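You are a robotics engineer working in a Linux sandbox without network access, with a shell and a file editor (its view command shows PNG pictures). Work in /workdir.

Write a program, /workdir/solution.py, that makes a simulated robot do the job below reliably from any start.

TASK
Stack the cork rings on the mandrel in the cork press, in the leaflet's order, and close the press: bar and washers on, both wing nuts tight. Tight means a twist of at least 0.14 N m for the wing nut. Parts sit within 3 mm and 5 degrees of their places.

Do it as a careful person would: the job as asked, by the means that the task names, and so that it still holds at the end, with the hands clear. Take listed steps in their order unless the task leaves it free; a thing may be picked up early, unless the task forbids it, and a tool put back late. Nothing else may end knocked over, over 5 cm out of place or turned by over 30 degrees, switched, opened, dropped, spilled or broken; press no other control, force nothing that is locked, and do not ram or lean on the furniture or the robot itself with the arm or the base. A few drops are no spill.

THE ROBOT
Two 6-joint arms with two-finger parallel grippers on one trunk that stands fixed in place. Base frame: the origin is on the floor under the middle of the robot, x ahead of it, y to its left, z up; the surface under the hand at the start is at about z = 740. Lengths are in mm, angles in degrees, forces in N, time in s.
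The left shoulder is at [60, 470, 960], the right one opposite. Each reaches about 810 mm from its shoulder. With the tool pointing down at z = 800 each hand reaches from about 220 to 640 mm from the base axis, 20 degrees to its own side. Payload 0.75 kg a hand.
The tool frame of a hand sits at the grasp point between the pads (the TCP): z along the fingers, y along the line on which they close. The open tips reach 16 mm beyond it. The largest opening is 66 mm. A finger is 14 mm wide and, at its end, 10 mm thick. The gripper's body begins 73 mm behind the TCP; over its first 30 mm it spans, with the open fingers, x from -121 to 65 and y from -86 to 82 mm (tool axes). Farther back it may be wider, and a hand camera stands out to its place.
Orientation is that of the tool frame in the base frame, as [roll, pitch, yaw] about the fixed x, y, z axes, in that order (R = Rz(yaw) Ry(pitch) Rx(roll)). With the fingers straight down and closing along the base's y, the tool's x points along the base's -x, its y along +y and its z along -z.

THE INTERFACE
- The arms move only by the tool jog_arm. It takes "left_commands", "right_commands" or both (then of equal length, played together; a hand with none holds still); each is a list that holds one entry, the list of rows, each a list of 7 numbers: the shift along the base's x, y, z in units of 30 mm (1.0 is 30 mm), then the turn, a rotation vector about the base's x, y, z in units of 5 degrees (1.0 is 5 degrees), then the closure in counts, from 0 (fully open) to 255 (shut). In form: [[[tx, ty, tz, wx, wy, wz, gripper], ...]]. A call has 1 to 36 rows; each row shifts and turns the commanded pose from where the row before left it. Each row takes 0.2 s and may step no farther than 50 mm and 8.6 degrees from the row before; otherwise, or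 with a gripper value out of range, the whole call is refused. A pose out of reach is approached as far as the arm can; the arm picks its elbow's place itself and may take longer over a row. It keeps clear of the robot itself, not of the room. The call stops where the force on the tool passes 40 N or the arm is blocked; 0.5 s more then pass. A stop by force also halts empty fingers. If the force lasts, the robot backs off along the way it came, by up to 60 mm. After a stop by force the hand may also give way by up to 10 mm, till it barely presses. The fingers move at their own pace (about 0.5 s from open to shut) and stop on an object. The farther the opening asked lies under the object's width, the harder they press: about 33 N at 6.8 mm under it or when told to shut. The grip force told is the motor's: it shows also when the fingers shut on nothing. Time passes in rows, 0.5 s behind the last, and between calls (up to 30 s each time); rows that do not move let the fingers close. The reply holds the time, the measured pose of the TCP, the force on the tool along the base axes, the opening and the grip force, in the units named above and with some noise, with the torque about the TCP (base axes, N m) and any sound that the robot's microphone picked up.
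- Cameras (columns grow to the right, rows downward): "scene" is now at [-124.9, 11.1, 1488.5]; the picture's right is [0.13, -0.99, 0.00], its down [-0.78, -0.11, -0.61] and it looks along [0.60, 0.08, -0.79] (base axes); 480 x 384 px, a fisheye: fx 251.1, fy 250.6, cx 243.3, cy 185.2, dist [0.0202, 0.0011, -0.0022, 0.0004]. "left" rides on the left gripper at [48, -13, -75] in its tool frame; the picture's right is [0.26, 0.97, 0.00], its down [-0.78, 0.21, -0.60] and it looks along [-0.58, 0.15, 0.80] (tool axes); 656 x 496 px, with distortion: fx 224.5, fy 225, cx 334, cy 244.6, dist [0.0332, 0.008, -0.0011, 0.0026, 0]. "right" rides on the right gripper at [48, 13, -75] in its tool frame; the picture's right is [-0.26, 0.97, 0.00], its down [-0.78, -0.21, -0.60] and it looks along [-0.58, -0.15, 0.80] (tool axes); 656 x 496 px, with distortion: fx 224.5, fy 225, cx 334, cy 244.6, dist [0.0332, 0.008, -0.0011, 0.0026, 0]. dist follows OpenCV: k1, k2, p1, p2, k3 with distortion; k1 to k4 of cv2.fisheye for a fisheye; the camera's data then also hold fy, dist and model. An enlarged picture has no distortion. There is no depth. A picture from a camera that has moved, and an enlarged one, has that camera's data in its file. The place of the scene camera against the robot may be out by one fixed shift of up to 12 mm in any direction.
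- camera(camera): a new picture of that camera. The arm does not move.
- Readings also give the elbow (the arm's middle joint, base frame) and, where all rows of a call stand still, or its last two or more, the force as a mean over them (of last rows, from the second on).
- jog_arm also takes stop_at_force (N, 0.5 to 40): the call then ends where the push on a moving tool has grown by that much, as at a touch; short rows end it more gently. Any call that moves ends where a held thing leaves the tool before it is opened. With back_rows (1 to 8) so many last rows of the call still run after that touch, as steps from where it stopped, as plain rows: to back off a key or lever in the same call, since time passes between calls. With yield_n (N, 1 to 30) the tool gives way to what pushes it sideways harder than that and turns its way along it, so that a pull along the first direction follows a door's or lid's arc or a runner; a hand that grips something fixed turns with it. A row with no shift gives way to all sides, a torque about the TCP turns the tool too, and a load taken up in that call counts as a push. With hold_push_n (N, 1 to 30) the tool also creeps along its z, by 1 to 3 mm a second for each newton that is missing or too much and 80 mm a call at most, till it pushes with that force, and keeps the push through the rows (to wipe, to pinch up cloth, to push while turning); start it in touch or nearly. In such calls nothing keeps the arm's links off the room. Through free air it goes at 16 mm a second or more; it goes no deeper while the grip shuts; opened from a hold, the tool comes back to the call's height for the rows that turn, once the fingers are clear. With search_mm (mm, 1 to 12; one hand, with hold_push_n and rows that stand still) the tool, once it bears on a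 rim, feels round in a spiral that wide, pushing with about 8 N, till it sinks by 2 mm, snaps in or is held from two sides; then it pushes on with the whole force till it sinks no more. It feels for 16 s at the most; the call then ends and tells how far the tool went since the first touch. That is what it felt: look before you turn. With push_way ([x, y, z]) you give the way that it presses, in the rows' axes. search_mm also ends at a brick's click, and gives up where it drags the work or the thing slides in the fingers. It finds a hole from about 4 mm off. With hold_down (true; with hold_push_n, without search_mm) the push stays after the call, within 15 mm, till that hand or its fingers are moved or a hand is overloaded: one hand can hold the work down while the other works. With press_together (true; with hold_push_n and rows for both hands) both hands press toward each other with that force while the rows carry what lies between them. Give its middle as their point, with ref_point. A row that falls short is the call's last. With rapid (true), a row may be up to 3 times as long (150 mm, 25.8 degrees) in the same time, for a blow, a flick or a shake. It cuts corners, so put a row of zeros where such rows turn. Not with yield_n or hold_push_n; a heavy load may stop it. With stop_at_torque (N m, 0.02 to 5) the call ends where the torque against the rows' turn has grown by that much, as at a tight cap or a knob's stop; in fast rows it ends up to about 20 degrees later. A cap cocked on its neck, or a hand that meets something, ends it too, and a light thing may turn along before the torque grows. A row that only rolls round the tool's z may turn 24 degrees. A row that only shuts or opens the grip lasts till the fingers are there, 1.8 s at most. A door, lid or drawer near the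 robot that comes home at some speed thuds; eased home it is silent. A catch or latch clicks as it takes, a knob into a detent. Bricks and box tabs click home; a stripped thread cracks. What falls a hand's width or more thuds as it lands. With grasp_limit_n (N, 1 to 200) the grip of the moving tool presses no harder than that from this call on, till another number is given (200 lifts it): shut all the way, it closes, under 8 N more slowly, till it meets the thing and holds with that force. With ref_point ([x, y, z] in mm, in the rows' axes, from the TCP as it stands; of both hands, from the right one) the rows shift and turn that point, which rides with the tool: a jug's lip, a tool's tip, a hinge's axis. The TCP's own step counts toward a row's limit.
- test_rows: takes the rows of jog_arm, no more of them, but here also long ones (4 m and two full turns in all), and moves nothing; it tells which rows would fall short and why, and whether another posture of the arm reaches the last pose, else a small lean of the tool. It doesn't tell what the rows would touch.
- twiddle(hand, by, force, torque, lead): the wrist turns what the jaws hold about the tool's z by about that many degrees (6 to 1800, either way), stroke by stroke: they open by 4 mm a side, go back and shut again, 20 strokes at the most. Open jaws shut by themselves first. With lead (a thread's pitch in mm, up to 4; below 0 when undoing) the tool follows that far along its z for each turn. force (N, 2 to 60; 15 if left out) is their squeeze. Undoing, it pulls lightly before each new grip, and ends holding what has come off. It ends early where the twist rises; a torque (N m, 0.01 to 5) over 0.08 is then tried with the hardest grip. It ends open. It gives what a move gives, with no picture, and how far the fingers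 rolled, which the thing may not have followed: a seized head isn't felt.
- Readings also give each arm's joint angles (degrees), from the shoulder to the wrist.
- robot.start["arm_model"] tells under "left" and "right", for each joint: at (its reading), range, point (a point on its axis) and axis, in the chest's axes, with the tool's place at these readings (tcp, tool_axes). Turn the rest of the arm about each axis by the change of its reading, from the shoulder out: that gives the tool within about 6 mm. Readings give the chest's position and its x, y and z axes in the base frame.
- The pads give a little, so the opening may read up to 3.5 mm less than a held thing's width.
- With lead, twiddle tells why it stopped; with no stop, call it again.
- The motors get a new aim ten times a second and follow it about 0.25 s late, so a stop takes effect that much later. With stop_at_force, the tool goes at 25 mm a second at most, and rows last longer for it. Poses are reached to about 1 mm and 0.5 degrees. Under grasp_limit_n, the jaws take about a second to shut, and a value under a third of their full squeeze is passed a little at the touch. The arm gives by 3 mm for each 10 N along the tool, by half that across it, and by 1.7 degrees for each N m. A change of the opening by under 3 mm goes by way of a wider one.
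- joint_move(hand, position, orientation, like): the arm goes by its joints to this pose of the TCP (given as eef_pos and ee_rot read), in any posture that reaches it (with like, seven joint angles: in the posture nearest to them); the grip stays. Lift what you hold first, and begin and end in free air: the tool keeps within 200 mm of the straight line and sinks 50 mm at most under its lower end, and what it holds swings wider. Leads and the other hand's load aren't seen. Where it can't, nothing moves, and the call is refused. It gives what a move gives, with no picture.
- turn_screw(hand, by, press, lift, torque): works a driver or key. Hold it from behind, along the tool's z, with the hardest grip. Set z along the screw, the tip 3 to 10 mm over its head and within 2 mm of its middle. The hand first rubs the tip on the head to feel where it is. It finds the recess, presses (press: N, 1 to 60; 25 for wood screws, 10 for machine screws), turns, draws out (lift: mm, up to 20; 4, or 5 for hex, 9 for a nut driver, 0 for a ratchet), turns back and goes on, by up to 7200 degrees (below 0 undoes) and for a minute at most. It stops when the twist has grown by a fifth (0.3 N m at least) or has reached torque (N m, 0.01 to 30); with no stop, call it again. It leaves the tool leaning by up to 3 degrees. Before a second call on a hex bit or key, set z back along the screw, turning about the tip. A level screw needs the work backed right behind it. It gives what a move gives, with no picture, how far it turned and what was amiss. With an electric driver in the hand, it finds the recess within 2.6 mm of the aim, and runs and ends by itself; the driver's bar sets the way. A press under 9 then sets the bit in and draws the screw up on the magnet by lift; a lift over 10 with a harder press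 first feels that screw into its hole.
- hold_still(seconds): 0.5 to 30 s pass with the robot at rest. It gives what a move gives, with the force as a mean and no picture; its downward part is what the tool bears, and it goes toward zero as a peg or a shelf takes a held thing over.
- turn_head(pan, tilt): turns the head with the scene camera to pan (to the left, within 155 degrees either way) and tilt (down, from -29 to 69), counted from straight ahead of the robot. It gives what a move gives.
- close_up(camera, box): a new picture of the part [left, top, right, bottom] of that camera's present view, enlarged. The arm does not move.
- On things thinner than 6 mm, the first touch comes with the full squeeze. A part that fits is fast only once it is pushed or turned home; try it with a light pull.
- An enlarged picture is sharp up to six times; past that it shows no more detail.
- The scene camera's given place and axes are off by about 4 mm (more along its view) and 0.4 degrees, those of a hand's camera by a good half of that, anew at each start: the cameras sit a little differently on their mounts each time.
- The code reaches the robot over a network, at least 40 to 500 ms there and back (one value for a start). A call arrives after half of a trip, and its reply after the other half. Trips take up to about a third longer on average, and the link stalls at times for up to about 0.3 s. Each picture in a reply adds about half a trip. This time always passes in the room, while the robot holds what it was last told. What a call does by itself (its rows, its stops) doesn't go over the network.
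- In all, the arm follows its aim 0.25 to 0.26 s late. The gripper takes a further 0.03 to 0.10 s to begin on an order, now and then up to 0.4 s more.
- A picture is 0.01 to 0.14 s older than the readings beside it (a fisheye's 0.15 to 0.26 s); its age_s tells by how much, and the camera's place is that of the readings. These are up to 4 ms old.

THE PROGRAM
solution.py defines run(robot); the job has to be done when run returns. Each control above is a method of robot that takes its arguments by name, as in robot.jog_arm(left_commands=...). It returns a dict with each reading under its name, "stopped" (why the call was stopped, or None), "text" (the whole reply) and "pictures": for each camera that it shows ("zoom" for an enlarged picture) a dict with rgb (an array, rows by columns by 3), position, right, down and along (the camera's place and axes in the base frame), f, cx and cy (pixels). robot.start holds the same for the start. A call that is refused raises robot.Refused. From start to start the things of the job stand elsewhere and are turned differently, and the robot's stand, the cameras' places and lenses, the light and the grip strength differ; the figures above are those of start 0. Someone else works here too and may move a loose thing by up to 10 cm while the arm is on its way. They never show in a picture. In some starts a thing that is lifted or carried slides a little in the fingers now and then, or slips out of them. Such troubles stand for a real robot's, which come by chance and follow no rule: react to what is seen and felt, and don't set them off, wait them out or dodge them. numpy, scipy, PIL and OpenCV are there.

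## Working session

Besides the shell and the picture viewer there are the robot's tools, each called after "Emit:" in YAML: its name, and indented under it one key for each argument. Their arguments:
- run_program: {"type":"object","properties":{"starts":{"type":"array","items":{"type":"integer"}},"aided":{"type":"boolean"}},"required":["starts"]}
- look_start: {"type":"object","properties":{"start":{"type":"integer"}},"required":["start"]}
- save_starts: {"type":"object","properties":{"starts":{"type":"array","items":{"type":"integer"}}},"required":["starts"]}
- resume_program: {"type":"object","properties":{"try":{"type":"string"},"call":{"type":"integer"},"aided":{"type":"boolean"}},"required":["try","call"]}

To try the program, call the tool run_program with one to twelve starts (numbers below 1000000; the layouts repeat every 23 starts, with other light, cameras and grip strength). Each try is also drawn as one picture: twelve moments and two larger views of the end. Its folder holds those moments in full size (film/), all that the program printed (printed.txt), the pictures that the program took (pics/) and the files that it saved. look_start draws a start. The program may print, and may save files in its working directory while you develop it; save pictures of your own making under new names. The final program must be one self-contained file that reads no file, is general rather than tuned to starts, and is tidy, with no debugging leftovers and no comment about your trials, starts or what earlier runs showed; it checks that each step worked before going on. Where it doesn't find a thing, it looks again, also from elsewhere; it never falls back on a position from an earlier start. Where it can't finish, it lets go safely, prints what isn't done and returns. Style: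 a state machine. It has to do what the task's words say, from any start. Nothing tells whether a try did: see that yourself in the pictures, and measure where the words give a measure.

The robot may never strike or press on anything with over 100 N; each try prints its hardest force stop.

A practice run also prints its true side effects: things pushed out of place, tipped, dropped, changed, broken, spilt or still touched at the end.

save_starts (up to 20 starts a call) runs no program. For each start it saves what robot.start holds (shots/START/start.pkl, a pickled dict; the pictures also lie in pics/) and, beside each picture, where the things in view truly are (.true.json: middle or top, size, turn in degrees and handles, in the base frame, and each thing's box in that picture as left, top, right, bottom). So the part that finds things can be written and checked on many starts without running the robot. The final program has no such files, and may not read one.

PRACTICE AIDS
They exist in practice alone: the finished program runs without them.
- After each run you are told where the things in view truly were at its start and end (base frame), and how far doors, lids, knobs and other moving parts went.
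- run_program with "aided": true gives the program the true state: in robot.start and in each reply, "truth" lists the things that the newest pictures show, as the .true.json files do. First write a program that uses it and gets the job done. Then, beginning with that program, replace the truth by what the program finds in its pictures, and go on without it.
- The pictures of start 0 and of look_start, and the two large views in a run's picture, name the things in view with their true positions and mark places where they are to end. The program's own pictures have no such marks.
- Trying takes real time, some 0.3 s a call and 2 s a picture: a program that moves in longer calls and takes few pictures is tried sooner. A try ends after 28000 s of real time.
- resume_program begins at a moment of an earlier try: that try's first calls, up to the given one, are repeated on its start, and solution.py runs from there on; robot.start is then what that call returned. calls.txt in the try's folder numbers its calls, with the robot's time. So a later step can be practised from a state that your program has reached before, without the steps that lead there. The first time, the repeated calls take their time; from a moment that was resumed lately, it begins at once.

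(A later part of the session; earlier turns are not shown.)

```bash
cd /workdir; cat src/i_job.py
```

```text
# ---------------------------------------------------------------------------------------------
# The job, as a state machine.
# ---------------------------------------------------------------------------------------------

ENTRY = {"mandrel": 7, "bar": 5, "washer": 3.5, "nut": 2, **dict.fromkeys(RINGS, 7)}
IN_PLACE = {"mandrel": 0.35, "bar": 0.5, "washer": 0.45, "nut": 0.35, **dict.fromkeys(RINGS, 0.5)}   # least scores
TIGHT = 0.6     # N m as the wrist reads it, which leaves a wide margin for its friction
PATIENCE = 30   # plans and troubles for one step of the job before giving up


class State(Enum):
    SURVEY = auto()      # find the things with the scene camera
    CALIBRATE = auto()   # learn where each hand truly is
    SEARCH = auto()      # look again for missing parts with the scene camera
    SWEEP = auto()       # look for them from the hands
    CHOOSE = auto()      # plan the next move
    SIGHT = auto()       # go to the part and look at it closely
    DRAG = auto()        # draw it to where it can be taken
    GRASP = auto()       # take it
    LAY = auto()         # lay it down on the table
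    HOVER = auto()       # bring it over its rod or hole
    INSERT = auto()      # ease it in
    RELEASE = auto()     # let go of it
    CHECK = auto()       # see that it is in its place
    RECHECK = auto()     # look for it there from elsewhere
    TIGHTEN = auto()     # bring a hand over a wing nut
    STROKE = auto()      # give the nut half a turn
    VERIFY = auto()      # look the closed press over
    RECOVER = auto()     # get clear after a step went wrong
    FINISH = auto()      # let go and clear the hands
    END = auto()


# Where to go on after a trouble in a state, if not by choosing anew.
RESUME = {State.SURVEY: State.SURVEY, State.CALIBRATE: State.CALIBRATE, State.SEARCH: State.SEARCH,
          State.INSERT: State.RECHECK, State.RELEASE: State.RECHECK, State.CHECK: State.RECHECK,
          State.RECHECK: State.RECHECK, State.TIGHTEN: State.TIGHTEN, State.STROKE: State.TIGHTEN,
          State.VERIFY: State.VERIFY}


class Trouble(Exception):
    """A step didn't work; then is the state in which to go on, if not the usual one."""

    def __init__(self, complaint, then=None):
        super().__init__(complaint)
        self.then = then


def require(condition, complaint, then=None):
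    if not condition:
        raise Trouble(complaint, then)


@dataclass
class Winding:
    """How far the work on one wing nut has got."""
    nut: Thing
    seated: float   # the height at which it will bear on its washer
    turned: float = 0
    tight: bool = False

    @property
    def gap(self):
        return self.nut.place[2] - self.seated


class Job:
    def __init__(self, robot):
        self.robot = robot
        self.arms = [Arm(robot, side) for side in SIDES]
        self.arm = self.arms[0]                      # the one at work
        self.bench = self.vantage = None             # vantage is the scene camera's corrected pose
        self.move = self.part = None                 # the move in hand, and its part as last seen
        self.seat = self.turn = self.mouth = None    # the seat as the hand sees it
        self.misses = self.level = 0                 # failed tries at the seat, and how much higher they felt it
        self.hints, self.dropped = [], False         # where missing parts may be, and whether one has fallen
        self.windings, self.stance = [], None        # the nut in work comes first; the hand's axes over it
        self.complaint = self.resume = None
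        self.efforts, self.done = 0, False

    def run(self):
        state = State.SURVEY
        while state is not State.END:
            log('STATE', state.name)
            try:
                state = getattr(self, state.name.lower())()
            except (Trouble, self.robot.Refused, ValueError, cv2.error) as error:
                log('TROUBLE', error if isinstance(error, Trouble) else traceback.format_exc())
                self.complaint = error
                if state is not State.RECOVER:
                    self.resume = getattr(error, "then", None) or RESUME.get(state, State.CHOOSE)
                state = State.END if state is State.FINISH else State.RECOVER
            save(self, state)
        print("The press is stacked and closed." if self.done else f"Not done: {self.undone()} ({self.complaint}).")

    def undone(self):
        return ", ".join((*ORDER[len(self.bench.placed) if self.bench else 0:], "tightening the wing nuts"))

    def persevere(self):
        self.efforts += 1
        require(self.efforts <= PATIENCE, self.complaint or "it takes too many moves")

    # Looking ------------------------------------------------------------------------------------

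    @staticmethod
    def parking(arm):
        return frame([230, 440 * SIDES[arm.side], 1090], pointing(0, 0))

    def park(self, *arms):
        for arm in arms:
            if arm.off(self.parking(arm)) > 50:
                busy, self.arm = self.arm, arm
                arm.travel(self.parking(arm), self.bench.obstacles())
                require(arm.off(self.parking(arm)) < 50, "the hand couldn't get clear")
                self.arm = busy

    def go(self, arm, pose):
        """Bring one hand to a pose, with the other out of its way."""
        self.park(*(other for other in self.arms if other is not arm))
        self.arm = arm
        require(arm.travel(pose, self.bench.obstacles()), "the hand couldn't get there")

    def handiest(self, plan):
        """The arm for which a plan comes cheapest, and that plan; the one at work is preferred."""
        options = [(cost + 0.5 * (arm is not self.arm), (arm, way)) for arm in self.arms for cost, way in [plan(arm)]]
        return cheapest(options)[1] or (None, None)

    def look_at(self, point, distance):
        """Bring a hand to where it sees that point; tells whether one could."""
        arm, pose = self.handiest(lambda arm: plan_look(arm, point, distance, self.bench.obstacles()))
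        if arm:
            self.go(arm, pose)
            arm.grip(WIDEST)
        return arm is not None

    def register(self, landmarks=None):
        """Correct the hand's calibration by a wide picture: (view, the motion that the picture still asks for)."""
        arm, bench = self.arm, self.bench
        landmarks = landmarks or [t for t in bench.fixtures + bench.loose
                                  if t.kind in FIXTURES[:3] or t.kind in RINGS and t.tilt < 4]
        view = arm.look()
        log('register', arm.pose[:3, 3])
        motion = arm.calibration.register(view, arm.q, landmarks, solids_of(bench.things))
        log('      ->', arm.pose[:3, 3], motion is not None)
        return view, np.eye(4) if motion is None else motion, motion is not None

    def overview(self):
        """A plan of the table from close-ups of the scene camera."""
        boxes = [[u, v, u + 84, v + 84] for v in (105, 182) for u in range(36, 345, 77)]
        return make_plan([View.of(self.robot.close_up(camera="scene", box=box)["pictures"]["zoom"]) for box in boxes])

    def survey(self):
        for arm in self.arms:
            arm.swing_to(solve(arm.side, self.parking(arm)))
        self.robot.turn_head(pan=(0, 14, -14)[self.efforts % 3], tilt=48)
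        survey = Survey(self.overview())
        fixtures = survey.fixtures()
        require(fixtures and fixtures[0].kind == "press" and (len(fixtures) == len(FIXTURES) or self.efforts > 2),
                "the press or its boards weren't found")
        self.bench = Bench(survey.outline, fixtures, survey.parts(fixtures, ORDER))
        self.vantage, self.hints = survey.plan.pose, survey.doubts
        log('loose', [(t.kind, *np.round(t.place).tolist(), round(t.tilt), round(float(t.score), 2)) for t in self.bench.loose], 'missing', self.bench.missing)
        return State.CALIBRATE

    def calibrate(self):
        x, y, _ = self.bench.press.place
        for arm in self.arms:
            sign, seen = SIDES[arm.side], 0
            for dx, dy, z, azimuth, tilt, roll in ((-170, 170, 1030, 0, 0, 0), (-120, 230, 1010, -55, 20, 10),
                                                   (-190, 60, 1010, 25, 15, -25), (-120, 200, 1000, -20, 40, 0)):
                place = [max(x + dx, 280), sign * np.clip(sign * y + dy, 0, 450), z]
                self.go(arm, frame(place, pointing(sign * azimuth, tilt) @ rot_z(sign * roll)))
                arm.mounted = arm.mounted or arm.find_fingers()
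                seen += self.register()[2]
            require(arm.mounted and seen > 1, "a hand's camera recognises too little")
        return State.SWEEP if self.bench.missing else State.CHOOSE

    def search(self):
        bench = self.bench
        self.park(*self.arms)
        plan = self.overview()
        plan.pose = self.vantage
        survey = Survey(plan)
        bench.fixtures = [survey.revisit(thing, solids_of(bench.things, thing)) for thing in bench.fixtures]
        found = survey.parts(bench.fixtures + bench.placed, ORDER[len(bench.placed):], self.dropped)
        bench.update(found)
        self.hints += survey.doubts
        log('found', [(t.kind, *np.round(t.place).tolist(), round(t.tilt), round(float(t.score), 2)) for t in found], 'missing', bench.missing)
        shot(survey.plan, found + bench.fixtures[:3], 'search')
        return State.SWEEP if bench.missing else State.CHOOSE

    def sweep(self):
        bench, obstacles = self.bench, self.bench.obstacles()
        points = bench.likely_places(self.hints)
        self.hints = []
        while points and bench.missing:
            point = points.pop(0)
            if self.look_at(point, 170):
                self.register()
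                view = self.arm.look([point], 130)
                survey = Survey(make_plan([view]), bench.outline, bench.things)
                found = survey.parts(bench.things, bench.missing, self.dropped)
                for part in found:
                    if not bench.disproved(part):
                        bench.note(part)
                log('swept', point, [(t.kind, *np.round(t.place).tolist(), round(t.tilt), round(float(t.score), 2)) for t in found])
                shot(view, found, 'sweep')
                points = [point for point in points if not view.shows(point, 25, obstacles.solids)]
        if not bench.candidates:
            self.efforts += PATIENCE // 3
            raise Trouble(f"the {bench.kind} wasn't found", State.SEARCH)
        return State.CHOOSE

    # Fetching -----------------------------------------------------------------------------------

    def choose(self):
        bench = self.bench
        self.persevere()
        if len(bench.placed) == len(ORDER):
            seated = bench.placed[-3].place[2] + (HEIGHT["washer"] + HEIGHT["nut"]) / 2
            self.windings = [Winding(nut, seated) for nut in bench.placed[:-3:-1]]
            return State.TIGHTEN
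        if not bench.candidates:
            return State.SEARCH
        self.move, self.misses, self.level = bench.next_move(self.arms, self.arm), 0, 0
        if not self.move:
            raise self.doubt()
        log('MOVE', self.move.arm.side, self.move.part.kind, self.move.part.place, self.move.part.tilt, *((self.move.hold.tilt, self.move.hold.aside, self.move.hold.width, self.move.opening, self.move.skew, 'to', self.move.seat.pose[:3, 3]) if isinstance(self.move, Carry) else ('DRAG', self.move.shift)))
        return State.SIGHT

    def doubt(self):
        """None of the parts can be taken as they are thought to lie, so they are looked at anew."""
        bench, parts = self.bench, self.bench.candidates
        self.efforts += PATIENCE // 10
        bench.failures["doubt"] += 1
        if bench.failures["doubt"] % 2:
            bench.loose, self.hints = [part for part in bench.loose if part not in parts], [p.place for p in parts]
        return Trouble(f"there is no way to take the {bench.kind}", State.SEARCH if bench.candidates else State.SWEEP)

    def sight(self):
        bench, move = self.bench, self.move
        arm, expected = move.arm, move.part
        bench.failures[move.key] += 1
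        arm.grip(move.opening)
        self.go(arm, approach(expected.kind, move.tool(expected)))
        self.register()
        bench.forget(expected)
        self.part = part = sight(arm, expected, 12, solids_of(bench.things))
        if part.score < SURE[part.kind]:
            bench.phantoms.append(expected)
            bench.failures[move.key] -= 0.7
            self.hints = [expected.place]
            raise Trouble(f"the {part.kind} isn't where it was seen", State.SEARCH)
        noted, change = bench.note(part), difference(part.pose, expected.pose)
        if (np.linalg.norm(change[:3]) > 6 or np.linalg.norm(change[3:]) > 9
                or isinstance(move, Carry) and move.room(noted, bench.obstacles(noted)) < 0):
            bench.failures[move.key] -= 0.7
            raise Trouble(f"the {part.kind} lies otherwise than it seemed")
        return State.GRASP if isinstance(move, Carry) else State.DRAG

    def drag(self):
        arm, bench, move, part = self.arm, self.bench, self.move, self.close_in()
        tool, point = move.tool(part), move.point
        arm.settle(shifted(tool, 4 * UP), point, 0.7, 1.5)
        for press in (0, 5):
            miss = apply(arm.pose, point) - apply(tool, point)
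            if arm.bearing < arm.FREE:
                arm.sink(np.r_[-miss * [miss[2] > 2, miss[2] > 2, miss[2] > 0], 0, 0, 0], point, press)
        miss = apply(arm.pose, point) - apply(tool, point)
        log('hooked', miss, arm.bearing, point, move.aside)
        shot(arm.look([part.place], 40), [part], 'hooked')
        require(np.hypot(*miss[:2]) < 5 and miss[2] < 2.5, f"the fingers didn't come down on the {part.kind}")
        arm.rub(move.end(arm.pose))
        moved = bench.flat(part.kind, apply(arm.pose, point) - move.aside)
        log('dragged', apply(arm.pose, point) - part.place, arm.bearing)
        bench.forget(self.part)
        arm.glide(shifted(arm.pose, 35 * UP))
        arm.grip(FORK_OPEN)
        self.find_again(moved)
        return State.CHOOSE

    def find_again(self, expected):
        """Note where a part has come to lie."""
        part = sight(self.arm, expected, 15, solids_of(self.bench.things))
        self.hints = [expected.place]
        require(part.score > SURE[part.kind], f"the {part.kind} has gone astray", State.SEARCH)
        self.bench.note(part)

    def close_in(self):
        """Bring the fingers close to the part; gives the part as it is seen from there."""
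        arm, part = self.arm, self.part
        require(arm.glide(approach(part.kind, self.move.tool(part), 0.25)), "the hand met something")
        closer = sight(arm, part, 3, solids_of(self.bench.others(part)))
        alike = angle_between(closer.pose[:3, 2], part.pose[:3, 2]) < 8
        return closer if alike and closer.score > SURE[part.kind] else part

    def grasp(self):
        arm, bench, move, part = self.arm, self.bench, self.move, self.close_in()
        tool = move.tool(part)
        if move.grounded:
            arm.settle(shifted(tool, 2 * UP), PAD, 0.8, 2)
            arm.set_down(tool, PAD, firmly=True)
        else:
            arm.settle(tool, PAD, 1.2, 1.0)
        miss = difference(arm.pose @ frame(PAD), tool @ frame(PAD))
        log('at part', miss, arm.bearing)
        require(np.hypot(*miss[:2]) < 3.5 and abs(miss[2]) < 3.5 and np.linalg.norm(miss[3:]) < 5 and not arm.stopped,
                f"the fingers didn't get round the {part.kind}")
        pose = inverse(arm.pose) @ tool @ inverse(move.grip)
        pose[1, 3] = 0
        if move.grounded:
            arm.relax()
        arm.grip(0)
        arm.load, arm.width = Thing(part.kind, pose), move.hold.width
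        log('gripped', arm.opening)
        if arm.holding:
            arm.glide(shifted(arm.pose, (45 if part.kind == "mandrel" else 25) * UP), 6)
        if not arm.holding:
            arm.load = None
            arm.grip(move.opening)
            raise Trouble(f"the {part.kind} wasn't gripped")
        bench.forget(self.part)
        return State.HOVER if move.seat.depth else State.LAY

    def laying(self):
        """The hand's and the part's pose for laying it down: on a free spot or, failing that, where it lay."""
        arm, move, obstacles = self.arm, self.move, self.bench.obstacles()
        kind, planned = arm.load.kind, [] if move.seat.depth else [move.seat]
        for spot in planned + self.bench.spots(kind, arm, move.hold in SHIFTING)[:300]:
            grip = laid(kind, inverse(arm.load.pose), spot)
            turn = plan_place(arm, move.hold, grip, spot, obstacles)[1]
            if turn is not None:
                self.bench.failures[move.key] -= 0.8 * (spot in planned)
                return spot.at(0, turn) @ grip, spot.at(0, turn)
        require(kind != "mandrel", "there is nowhere to lay the mandrel")
        return move.tool(self.part), self.part.pose

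    def lay(self):
        arm, kind = self.arm, self.arm.load.kind
        self.examine()
        tool, pose = self.laying()
        self.go(arm, shifted(tool, 30 * UP))
        self.register()
        arm.glide(shifted(tool, 6 * UP))
        arm.set_down(tool, PAD)
        log('laid', difference(arm.pose, tool), arm.bearing)
        require(arm.holding, f"the {kind} slipped")
        arm.relax()
        self.let_go()
        arm.glide(approach(kind, arm.pose))
        self.find_again(Thing(kind, pose))
        return State.CHOOSE

    def examine(self, *also):
        """Take a close-up of the held part, and of these points too, and learn from it how the part is held."""
        arm = self.arm
        require(arm.holding, f"the {arm.load.kind} slipped")
        view = arm.look([underside(arm.held), *also], EXTENT[arm.load.kind] + 4)
        inspect(arm, view)
        shot(view, [arm.held], 'held')
        return view

    def let_go(self):
        self.arm.load = None
        self.arm.grip(released(self.arm.width))

    # Fitting ------------------------------------------------------------------------------------

    def hover(self):
        arm, bench, seat = self.arm, self.bench, self.move.seat
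        kind, grip = arm.load.kind, inverse(arm.load.pose)
        self.turn = plan_place(arm, self.move.hold, grip, seat, bench.obstacles())[1]
        tilt = heading(-grip[2, [2, 0]])
        if self.turn is None or kind != "mandrel" and not (-15 < tilt < 63 and abs(grip[2, 1]) < 0.3):
            return State.LAY
        pose = seat.at(seat.depth + HOVER, self.turn) @ grip
        asides = [pose @ frame([0, y * SIDES[arm.side], 0]) for y in (35, -55) if kind == "bar"]
        self.go(arm, next((aside for aside in asides if effort(arm.side, arm.calibration.joints(aside)) < 3), pose))
        require(arm.holding, f"the {kind} slipped")
        view, motion, _ = self.register([bench.press])
        shot(view, [Thing("press", motion @ bench.press.pose)], 'wide') if kind not in RINGS else 0
        self.seat = seat.moved(motion)
        self.mouth = underside(Thing(kind, self.seat.at(seat.depth + self.level)))
        if kind == "bar":
            inspect(arm, view)
            shot(view, [arm.held], 'held')
        else:
            self.mouth = find_mouth(self.examine(self.mouth), kind, self.mouth)
        require(angle_between(inverse(arm.load.pose)[:3, 2], grip[:3, 2]) < 10, f"the {kind} has turned in the fingers")
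        return State.INSERT

    def insert(self):
        arm, kind, seat = self.arm, self.arm.load.kind, self.seat
        push = min(arm.FREE + 1.5 * self.misses, 8) if kind in RINGS else 8
        entered = enter(arm, self.mouth, seat.at(0, self.turn)[:3, :3], ENTRY[kind], push)
        require(arm.holding, f"the {kind} slipped")
        if kind == "nut":
            require(start_thread(arm), "the nut didn't take the thread")
            return State.RELEASE
        if kind == "mandrel" and not entered:
            learn_from_touch(arm, self.mouth)
        elif kind in RINGS or not entered:
            felt = 0 if entered else underside(arm.held)[2] - self.mouth[2]
            self.level = np.clip(self.level + 0.6 * felt, -2, 2)
            self.examine(self.mouth)
            entered = entered and arm.held.tilt < 14 and span(underside(arm.held), self.mouth) < 7
        require(entered, f"the {kind} didn't go on")
        if kind == "washer":   # it may drop the rest of the way, for a push would tip the bar
            return State.RELEASE
        grip = inverse(arm.load.pose)
        height = descent(arm.side, self.move.hold, grip, self.move.seat, self.turn, self.bench.obstacles())[1]
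        height = seat.depth - ENTRY[kind] - 5 if height is None and kind in RINGS else height or 0
        arm.glide(seat.at(height, self.turn) @ grip, 8, touch=True)
        log('down', height, arm.held.place - seat.pose[:3, 3], arm.bearing)
        for _ in range(3):
            offset = arm.held.place - seat.at(height)[:3, 3]
            high = offset[2] > 1.5 and height == 0 and arm.bearing < arm.PRESSING
            if high or np.hypot(*offset[:2]) > 1.2 and kind in RINGS:
                arm.sink(np.r_[-offset, 0, 0, 0], underside(arm.load), 2 * high)
                log('home', arm.held.place - seat.pose[:3, 3], arm.bearing)
        require(kind != "bar" or offset[2] < 8, "the bar doesn't go down over the mandrel")
        return State.RELEASE

    def release(self):
        arm, kind = self.arm, self.bench.kind
        arm.relax()
        self.let_go()
        self.bench.unsure = [self.fitted(self.move.seat)]
        if kind in RINGS:
            away = shifted(arm.pose, max(self.mouth[2] + 28 - arm.pose[2, 3], 20) * UP)
        else:
            away = backed(arm.pose, 70 if kind == "mandrel" else 35)
        require(arm.glide(away, 12), "the hand met something")
        return State.CHECK

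    def fitted(self, seat):
        """The part in hand as it stands when it is on that seat; a nut has only just taken its thread."""
        return Thing(self.bench.kind, seat.at(seat.depth * (self.bench.kind == "nut"), self.turn))

    def confirm(self, seat):
        """Count the part as placed if the hand sees it on that seat."""
        bench, part = self.bench, self.fitted(seat)
        found = sight_fitted(self.arm, part, solids_of(bench.fixtures + bench.placed))
        if found.score < IN_PLACE[part.kind] or abs(found.place[2] - part.place[2]) > 5 + ROCKING.get(part.kind, 0):
            return False
        log('PLACED', part.kind, len(bench.placed) + 1, found.score, difference(found.pose, part.pose))
        bench.placed.append(self.fitted(self.move.seat))
        bench.failures.clear()
        bench.unsure, self.efforts, self.dropped = [], 0, False
        return True

    def check(self):
        return State.CHOOSE if self.confirm(self.seat) else State.RECHECK

    def recheck(self):
        bench, seat = self.bench, self.move.seat
        part = self.fitted(seat)
        bench.unsure = [part]
        point = underside(part) + min(HEIGHT[part.kind], 40) * UP
        for distance in (60, 110):
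            if self.look_at(point, distance) and self.confirm(seat.moved(self.register([bench.press])[1])):
                return State.CHOOSE
        bench.unsure, self.hints, self.dropped = [], [part.place], True
        raise Trouble(f"the {part.kind} isn't in its place", State.SEARCH)

    # Closing ------------------------------------------------------------------------------------

    def tighten(self):
        self.persevere()
        nut = self.windings[0].nut
        arm, self.stance = self.handiest(lambda arm: plan_fork(arm, nut, self.bench.obstacles()))
        require(arm, "no hand can turn the nut")
        arm.grip(FORK_OPEN)
        self.go(arm, shifted(fork_pose(nut, self.stance), 35 * UP))
        arm.anchor()
        self.register([self.bench.press])
        return State.STROKE

    def stroke(self):
        arm, (work, other) = self.arm, self.windings
        nut = sight_fitted(arm, work.nut, ())
        if nut.score < 0.3:
            work.tight = False
            self.misses += 1
            if self.misses > 2:
                self.lose(work.nut)
            raise Trouble("the nut isn't seen on its stud")
        work.nut, self.misses = nut, 0
        contact = straddle(arm, nut, self.stance)
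        require(contact is not None, "the fingers didn't get astride the nut")
        if work.gap > 0.2 and work.turned < 1560 and arm.roll(STROKE_END - arm.q[5], stop_at_torque=0.15):
            twist = 0
        else:
            if arm.stopped:
                arm.roll(-25, 8)
                arm.anchor()
            twist = wind(arm, max(contact, arm.q[5] + 20), TIGHT)
        turned = max(arm.q[5] - contact, 0)
        work.turned += turned
        work.tight = twist >= TIGHT
        other.tight = other.tight and turned < 30
        log('STROKE', work.nut.place[1], 'gap', work.gap, 'turned', turned, work.turned, 'twist', twist)
        arm.roll(-12, 6)
        arm.grip(FORK_OPEN)
        require(not arm.stopped and work.turned < 4000, "the nut doesn't get tight")
        if not work.tight and (other.tight or work.gap > 1.2 or work.turned < other.turned + 270):
            return State.STROKE
        arm.glide(shifted(arm.pose, 35 * UP))
        self.windings.reverse()
        return State.VERIFY if work.tight and other.tight else State.TIGHTEN

    def lose(self, nut):
        """A nut has come off its stud, so it is to be found and put on again."""
        bench = self.bench
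        bench.placed = bench.placed[:-2] + [max(bench.placed[-2:], key=lambda thing: span(thing.place, nut.place))]
        self.hints, self.dropped = [nut.place], True
        raise Trouble("a nut has come off its stud", State.SEARCH)

    def verify(self):
        bench = self.bench
        bar = next(part for part in bench.placed if part.kind == "bar")
        require(self.look_at(bar.place, 90), "no hand can look at the bar")
        motion = self.register([bench.press])[1]
        found = sight_fitted(self.arm, Thing("bar", motion @ bar.pose), solids_of(bench.fixtures))
        offset = difference(found.pose, motion @ bar.pose)
        log('VERIFY', found.score, offset, [w.gap for w in self.windings])
        self.done = (found.score > 0.4 and abs(offset[2]) < 4.5 and found.tilt < 5
                     and all(work.gap < 4.5 for work in self.windings))
        self.complaint = "the bar or a nut isn't down in its place"
        return State.FINISH

    # Troubles -----------------------------------------------------------------------------------

    def recover(self):
        arm, slipped = self.arm, self.arm.load and not self.arm.holding
        self.efforts += 1
        if self.efforts > PATIENCE + 4:
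            return State.FINISH
        lowest = underside(arm.held) if arm.holding else apply(arm.pose, TIP * UP)
        if slipped:
            self.hints, self.dropped = [arm.held.place], True
            self.let_go()
        elif self.resume is State.TIGHTEN:
            arm.grip(FORK_OPEN)
        if lowest[2] < 975:
            on_rod = self.mouth is not None and span(lowest, self.mouth) < 30
            arm.glide(shifted(arm.pose, max(25, on_rod and self.mouth[2] + 12 - lowest[2]) * UP), 8)
        if arm.load:
            self.misses += 1
            tries = 10 if arm.load.kind == "mandrel" else 5
            again = self.move.seat.depth and self.misses % tries and self.efforts < PATIENCE
            return State.HOVER if again else State.LAY
        if self.efforts > PATIENCE:
            return State.FINISH
        return State.SEARCH if slipped and self.resume is State.CHOOSE else self.resume

    def finish(self):
        arm = self.arm
        if arm.holding:
            arm.glide(shifted(arm.pose, (TABLE - arm.pose[2, 3]) * UP), 4, stop_at_force=12)
            self.let_go()
            arm.glide(shifted(arm.pose, 50 * UP))
        if self.bench:
            self.park(arm, *self.arms)
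        return State.END
```

```bash
cd /workdir; cat src/f_arm.py
```

```text
# ---------------------------------------------------------------------------------------------
# One arm: its body, its motions and its camera.
# ---------------------------------------------------------------------------------------------

WIDEST, TIP = 66.0, 16.0


def block(xs, ys, zs):
    return Shape(1).box(xs, ys, zs, drawn=False).solids[0]


def finger_shape(side):
    """A finger in the tool's axes, with the inner edge of its tip at y = 0."""
    def section(back):
        xs, ys = (-1.5 - 0.357 * back, 8.5 + 0.193 * back), (0.101 * back - 0.1, min(1.6 + 0.451 * back, 26))
        return np.array([(xs[i], side * ys[k], TIP - back) for i, k in ((0, 0), (1, 0), (1, 1), (0, 1))])

    tip, near, pocket = section(0), section(22), np.array([2.25, side * 1.7, -1.74])
    shape = Shape(1.0).draw(segment(tip[0], tip[1], 0.8), *(segment(tip[k], near[k], 1) for k in range(3)),
                            *(segment(pocket, pocket + 0.6 * (near[k] - tip[k]), 1.3) for k in range(2)))
    shape.solids.append(Solid(np.concatenate([tip, section(54), section(72), section(72) - 17 * UP])))
    return shape


FINGERS = {side: finger_shape(side) for side in (-1, 1)}
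# The pads make a fingertip blunter to the touch than it looks.
PAD_X, PAD_THICKNESS = (-6.0, 8.3), 8.4
PADDED = {side: Solid([*shape.solids[0].corners, *((x, side * PAD_THICKNESS, TIP) for x in PAD_X), (PAD_X[0], 0, TIP)])
          for side, shape in FINGERS.items()}
HAND_BODY = [block((-35, 30), (-84, 84), (-105, -73)), block((28, 65), (-30, 30), (-100, -73)),
             block((-121, -35), (-32, 32), (-160, -97)), block((-40, 35), (-45, 45), (-225, -105))]
FOREARM_BODY = block((-30, 30), (-35, 35), (0, FOREARM))


def fingers(tool, opening, padded=True):
    return [(PADDED[side] if padded else shape.solids[0]).at(tool @ frame([0, side * opening / 2, 0]))
            for side, shape in FINGERS.items()]


class Obstacles:
    """Solids to be kept clear of."""

    def __init__(self, solids):
        self.solids = solids
        self.low, self.high = (np.array([getattr(s, end) for s in self.solids]).reshape(-1, 3)
                               for end in ("low", "high"))

    def distance(self, solid, enough, heeded=True):
        """The solid's distance from the nearest of those heeded, up to enough."""
        near = (np.maximum(self.low - solid.high, solid.low - self.high) < enough).all(1) & heeded
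        return min([enough, *(solid.gap(self.solids[k]) for k in np.flatnonzero(near))])

    def gap(self, solid, enough, floor=True):
        """The solid's distance from them and the table, up to enough; without floor, all under it is ignored."""
        above = solid.low[2] - TABLE
        return min(above if floor or above < -1 else enough,
                   self.distance(solid, enough, floor | (self.high[:, 2] > solid.low[2] + 1)))

    def finger_room(self, tool, opening, enough=20, floor=True):
        return min(self.gap(solid, enough, floor) for solid in fingers(tool, opening))

    def body_room(self, side, tool, enough=25):
        forearm = FOREARM_BODY.at(links(side, solve(side, tool))[1])
        return min(self.gap(solid, enough) for solid in (forearm, *(solid.at(tool) for solid in HAND_BODY)))

    def room(self, side, tool, opening, enough):
        return self.finger_room(tool, opening, enough), self.body_room(side, tool, enough)


# The robot's platform, and the other arm when it is parked.
OWN_BODY = {side: Obstacles([block((-200, 190), (-700, 700), (600, 835)),
                             block((-60, 170), (-350 * sign, -560 * sign), (835, 1300)),
                             block((-100, 360), (-350 * sign, -560 * sign), (1060, 1450))])
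            for side, sign in SIDES.items()}


def cramped(side, q, least=6):
    """Whether the arm would come so near to the robot's own body that it refuses to move."""
    _, fore, tool = links(side, q)
    body = (FOREARM_BODY.at(fore), *(solid.at(tool) for solid in HAND_BODY), *fingers(tool, WIDEST))
    return any(OWN_BODY[side].distance(solid, least) < least for solid in body)


def effort(side, q):
    """What a posture costs; infinite if the arm can't take it."""
    cost = strain(q)
    return np.inf if cost < np.inf and cramped(side, q) else cost


class Arm:
    """Moves one hand to true poses. The joints stick, so their slack is tracked and taken up."""

    SLACK = np.array([0.12, 0.95, 0.4, 0.1, 0.13, 0.13])
    SAG = np.array([2.5, 5, 6, 6, 5, 6])   # the most that a free joint rests off its command
    FREE, PRESSING = 5, 7                  # the most bearing in free air, and the least that is sure to be a touch

    def __init__(self, robot, side):
        self.robot, self.side = robot, side
        self.read(robot.start)
        self.lens = View.of(robot.start["pictures"][side])
        self.calibration = Calibration(side, inverse(forward(side, self.q)) @ self.lens.pose)
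        self.aim = forward(side, self.q)   # the commanded pose
        self.exact = False                 # whether that is known exactly
        self.slack, self.sag, self.closure = np.zeros(6), np.zeros(6), 0
        self.mounted = False               # whether the camera's place on the hand is known
        self.load, self.width = None, 0    # the thing in the fingers, in the tool's frame, and its width there

    def read(self, reply):
        self.angles = reply[f"{self.side}_joint angles"]
        self.q = np.array(self.angles, float)[[0, 1, 3, 4, 5, 6]]
        self.q[[0, 3, 5]] *= -SIDES[self.side]
        self.opening = reply[f"{self.side}_opening"]
        self.force = np.array(reply.get(f"{self.side}_mean force", reply[f"{self.side}_wrist_force"]))
        self.torque = np.array(reply[f"{self.side}_ft_torque"])
        self.stopped = reply.get("stopped")

    @property
    def pose(self):
        return self.calibration.tool(self.q)

    @property
    def held(self):
        """The thing in the fingers, in the base frame."""
        return Thing(self.load.kind, self.pose @ self.load.pose)

    @property
    def holding(self):
        return self.load is not None and max(self.width - 4, 0.8) < self.opening < self.width + 1.5

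    @property
    def bearing(self):
        """The downward push that the shoulder's motor gives, its friction included, in N."""
        upper, _, tool = links(self.side, self.q)
        arm = (tool[:3, 3] - upper[:3, 3]) / 1000
        return -(np.cross(arm, self.force) + self.torque) @ upper[:3, 1] / np.hypot(*arm[:2])

    def jog(self, steps, **options):
        """Play steps (shift in mm, turn in degrees) of the commanded pose; tells whether all were played."""
        rows = [[*map(float, np.divide(step, [30, 30, 30, 5, 5, 5])), self.closure] for step in steps]
        for lot in np.array_split(np.arange(len(rows)), -(-len(rows) // 36)):
            self.read(self.robot.jog_arm(**{f"{self.side}_commands": [[rows[k] for k in lot]]}, **options))
            if self.stopped:
                self.aim, self.slack, self.exact = forward(self.side, self.q), np.zeros(6), False
                return False
            for k in lot:
                self.aim = nudged(self.aim, steps[k])
        return True

    def anchor(self):
        """In free air, command the aim outright: from then on it is known exactly, until a stop."""
        angles = Rotation.from_matrix(self.aim[:3, :3]).as_euler("xyz", degrees=True)
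        self.read(self.robot.joint_move(hand=self.side, position=self.aim[:3, 3].tolist(),
                                        orientation=angles.tolist(), like=list(self.angles)))
        self.exact = not self.stopped

    def relax(self):
        """Bring the commands to the middle of the joints' slack, where the arm doesn't creep."""
        middle = forward(self.side, solve(self.side, self.aim) - self.slack)
        self.jog([difference(middle, self.aim)])
        self.slack = np.zeros(6)

    def roll(self, angle, pace=23, **options):
        """Turn the last joint alone, by about pace degrees a row."""
        count = int(abs(angle) / pace) + 1
        return self.jog([np.r_[0, 0, 0, self.aim[:3, 2] * angle / count]] * count, **options)

    def follow(self, postures, rest=2, touch=False, **options):
        """Go through these postures, one to a row, each joint's command leading it by its slack.

        With touch the shoulder keeps what it has fallen behind, and so presses a little harder each time.
        """
        start, lead, aim, steps = self.q, self.slack, self.aim, []
        lag = wrap(solve(self.side, aim) - start - lead)
        sag = np.clip(lag, -self.SAG, self.SAG)
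        self.exact = self.exact and np.array_equal(sag, lag)
        if self.exact and not touch:
            self.sag = sag
        low, high = -self.SLACK, self.SLACK.copy()
        if touch:
            high[1] = max(high[1], lead[1])
        for before, posture in zip([start, *postures], postures):
            lead = np.clip(lead + 25 * (posture - before), low, high)
            last, aim = aim, forward(self.side, posture + sag + lead)
            step = difference(aim, last)
            parts = int(max(np.linalg.norm(step[:3]) / 48, np.linalg.norm(step[3:]) / 8.4)) + 1
            steps += [step / parts] * parts
        done = self.jog(steps + [np.zeros(6)] * rest, **options)
        if done:
            behind = lead + postures[-1] - self.q
            moved = np.abs(self.q - start) > 0.25
            self.slack = behind if touch else np.where(moved, lead, np.clip(behind, -self.SLACK, self.SLACK))
            record(self, start, postures, lead, touch)
        return done

    @staticmethod
    def eased(count):
        share = np.arange(1, count + 1) / count
        return 0.3 * share + 0.7 * share * share * (3 - 2 * share)

    def swing_to(self, q, pace=30):
        """Go straight in joint space, by about pace mm a row."""
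        way = difference(forward(self.side, q), forward(self.side, self.q))
        length = max(np.linalg.norm(way[:3]), 5 * np.linalg.norm(way[3:]), 3 * np.abs(q - self.q).max())
        return self.follow([self.q + share * (q - self.q) for share in self.eased(int(length / pace) + 2)])

    def line(self, pose, pace, eased=True):
        """The postures on the straight way to a true tool pose, about pace mm apart."""
        start = forward(self.side, self.q)
        way = difference(forward(self.side, self.calibration.joints(pose)), start)
        count = int(max(np.linalg.norm(way[:3]), 3 * np.linalg.norm(way[3:])) / pace) + 1
        shares = self.eased(count) if eased else np.arange(1, count + 1) / count
        return [solve(self.side, nudged(start, share * way)) for share in shares]

    def glide(self, pose, pace=8, **options):
        return self.follow(self.line(pose, pace, not options), **options)

    def rub(self, pose):
        """Go straight to a true tool pose, pressing down lightly all the way."""
        return self.follow([q + np.eye(6)[1] for q in (self.q, *self.line(pose, 4, False))])

    def levers(self, point, rise):
        """The joint changes for a unit nudge of a point of the hand, sparing the sticky joints."""
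        def travel(q):
            return difference(forward(self.side, q) @ frame(point), forward(self.side, self.q) @ frame(point))

        yaw = 8 if self.load and self.load.kind == "bar" else 1
        weights = np.array([10, 10, 10 * rise, 1, 1, yaw])[:, None]
        free = [0, 1, 3, 4, 5] if rise else [0, 3, 4, 5]
        slope = jacobian(travel, self.q, np.full(6, 0.01))[1][:, free] * weights
        change = np.zeros((6, 6))
        change[free] = np.linalg.solve(slope.T @ slope + 0.3 * np.eye(len(free)), (slope * weights).T)
        return change

    def fall(self, point):
        """How a point of the hand moves for each degree that the shoulder alone lowers it."""
        return apply(self.calibration.tool(self.q + np.eye(6)[1]), point) - apply(self.pose, point)

    def sink(self, nudge, point, press=0):
        """Nudge a point of the hand softly downward, wrist first; the shoulder then presses so many mm farther."""
        change = self.levers(point, True) @ nudge
        down = np.eye(6)[1] * max(change[1] - press / self.fall(point)[2], 0)
        change[1] = 0
        return self.follow([self.q + change + share * down for share in np.linspace(0, 1, int(down[1] / 0.25) + 2)],
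                           touch=True)

    def set_down(self, pose, point, firmly=False):
        """From just above, bring a point of the hand down on what lies under its place in that pose."""
        softness = 4.5 * (span(pose[:3, 3], shoulder(self.side)) / 600) ** 2
        self.sink(np.r_[apply(pose, point) - apply(self.pose, point), 0, 0, 0], point, 2.5 + softness)
        for _ in range(4 * firmly):
            miss = apply(pose, point) - apply(self.pose, point)
            log('   down', -miss, self.bearing)
            if self.bearing > self.PRESSING or self.stopped or miss[2] > 4:
                break
            self.sink(np.r_[miss[:2], 0, 0, 0, 0], point, (self.PRESSING + 2 - self.bearing) * softness / 2.5)

    def settle(self, pose, point=(0, 0, 0), level=0.5, height=1.0, tries=8):
        """Bring the hand to a true pose, with that point of it to within level and height mm, unless it touches."""
        for _ in range(tries):
            miss = difference(pose @ frame(point), self.pose @ frame(point))
            if np.linalg.norm(miss[:3]) > 4 or np.linalg.norm(miss[3:]) > 1.6:
                done = self.glide(pose, 5)
            elif np.hypot(*miss[:2]) > level or abs(miss[2]) > height:
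                done = self.follow([self.q + self.levers(point, abs(miss[2]) > 0.6 * height) @ miss])
            else:
                return True
            if not done or self.bearing > self.PRESSING:
                return False
        return np.linalg.norm(miss[:3]) < 2 * (level + height)

    def grip(self, opening):
        """Set the fingers' opening; 0 shuts them on whatever is between them."""
        self.closure = int(round(255 * np.clip(1 - opening / WIDEST, 0, 1)))
        return self.jog([np.zeros(6)] * 4)

    def clear_way(self, a, b, ends, obstacles, margin):
        """Whether the hand and its load keep clear from posture a to b; near the ends, less room will do."""
        length = 8 * np.abs(b - a)[:3].max() + 3 * np.abs(b - a)[3:].max()
        for share in np.linspace(0, 1, int(length / min(15, 2 * margin)) + 2):
            q = a + share * (b - a)
            tool = self.calibration.tool(q)
            need = min(margin, 0.25 * min(np.linalg.norm(tool[:3, 3] - end) for end in ends) - 2)
            load = Thing(self.load.kind, tool @ self.load.pose).solids if self.load else []
            if (min(*obstacles.room(self.side, tool, self.opening, margin),
                    *(obstacles.gap(solid, margin) for solid in load)) < need
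                    or cramped(self.side, q, min(need + 2, 8))):
                return False
        return True

    def raised(self, q, z, drawn_in=0):
        """A posture like q with the tool at least at the height z, drawn in as far as that takes."""
        tool = forward(self.side, q)
        inward = unit((shoulder(self.side) - tool[:3, 3]) * [1, 1, 0])
        for back in range(drawn_in, 300, 20):
            above = solve(self.side, shifted(tool, max(z - tool[2, 3], 0) * UP + back * inward))
            if above[2] > JOINT_LOW[2] + 5:
                break
        if np.abs(above - q)[[3, 5]].max() > 60:
            above[[3, 5]] = q[[3, 5]]
        return np.clip(above, JOINT_LOW, JOINT_HIGH)

    def lifts(self, q):
        """Ways from a posture up into free air: none, straight up, or first to one side."""
        ways = [[self.raised(q, z, back)] for z in (830, 900, 990, 1060, 1130) for back in (0, 100)]
        for way, step in product(range(0, 360, 30), ([35, 0, 10], [90, 0, 40])):
            aside = solve(self.side, shifted(forward(self.side, q), rot_z(way) @ step))
            if strain(aside, 2) < np.inf and np.abs(aside - q).max() < 45:
                ways.append([aside, self.raised(aside, 1020)])
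        return [[]] + ways

    def route(self, goal, obstacles):
        """The shortest of a few ways up, over and down to the goal posture that keeps clear."""
        ends = [self.calibration.tool(q)[:3, 3] for q in (self.q, goal)]

        @cache
        def clear(a, b, margin):
            return self.clear_way(np.array(a), np.array(b), ends, obstacles, margin)

        def length(way):
            return np.linalg.norm(np.diff(way, axis=0) * [1, 1, 1, 0.4, 0.4, 0.3], axis=1).sum() + 5 * len(way)

        ways = sorted(([self.q, *up, *down[::-1], goal] for up, down in product(self.lifts(self.q), self.lifts(goal))),
                      key=length)
        for margin in (25, 12, 5):
            for way in ways:
                legs = [(tuple(a), tuple(b)) for a, b in zip(way, way[1:])]
                if all(clear(*leg, margin) for leg in (legs[-1], *legs)):
                    return way[1:]
        return None

    def travel(self, pose, obstacles):
        """Go to a true tool pose through free air, halting shortly before it; tells whether the hand got there."""
        if not self.exact:
            self.aim = forward(self.side, np.clip(self.q + self.sag + self.slack, JOINT_LOW, JOINT_HIGH))
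            with suppress(self.robot.Refused):
                self.anchor()
            log('anchored', self.exact, self.sag)
        way = self.route(self.calibration.joints(pose), obstacles)
        if way is None:
            return False
        before = [self.q, *way][-2]
        if np.abs(way[-1] - before).max() > 25:
            way.insert(-1, 0.2 * before + 0.8 * way[-1])
        there = (all(self.swing_to(q, 22 if self.load else 30) for q in way)
                 and (self.off(pose) < 4 or self.off(pose) < 45 and self.glide(pose) and self.off(pose) < 10))
        self.exact = self.exact and there
        return there

    def off(self, pose):
        return np.linalg.norm(pose[:3, 3] - self.pose[:3, 3])

    def look(self, points=None, border=0):
        """A picture from the hand: wide, or enlarged to hold these points and border mm round them."""
        self.lens.pose = self.calibration.camera(self.q)
        if points is None:
            view = View.of(self.robot.camera(camera=self.side)["pictures"][self.side])
        else:
            pixels, size = self.lens.project(points), np.array(self.lens.rgb.shape[1::-1])
            extent = np.ptp(pixels, axis=0) + 2 * border * self.lens.scale(np.mean(points, 0))
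            half = size / 2 * np.clip((extent / size).max(), 1 / 5, 0.8)
            middle = np.clip((pixels.min(0) + pixels.max(0)) / 2, half, size - half)
            box = [int(round(value)) for value in (*(middle - half), *(middle + half))]
            view = View.of(self.robot.close_up(camera=self.side, box=box)["pictures"]["zoom"])
        view.pose = self.lens.pose
        view.blinds = fingers(self.pose, self.opening, False)
        if self.load and points is None:
            view.blinds += self.held.solids
        return view

    def find_fingers(self):
        """Learn how the camera sits on the hand from how it sees the fingertips."""
        items, offsets = [], []
        for opening in (26, WIDEST):
            self.grip(opening)
            view = self.look(apply(self.pose, [[0, -opening / 2, 0], [0, opening / 2, 0]]), 22)
            view.pose, view.blinds = self.calibration.mount, []
            items += [(view, shape) for shape in FINGERS.values()]
            offsets += [frame([0, side * self.opening / 2, 0]) for side in FINGERS]
        return self.calibration.register_mount(items, offsets)
```

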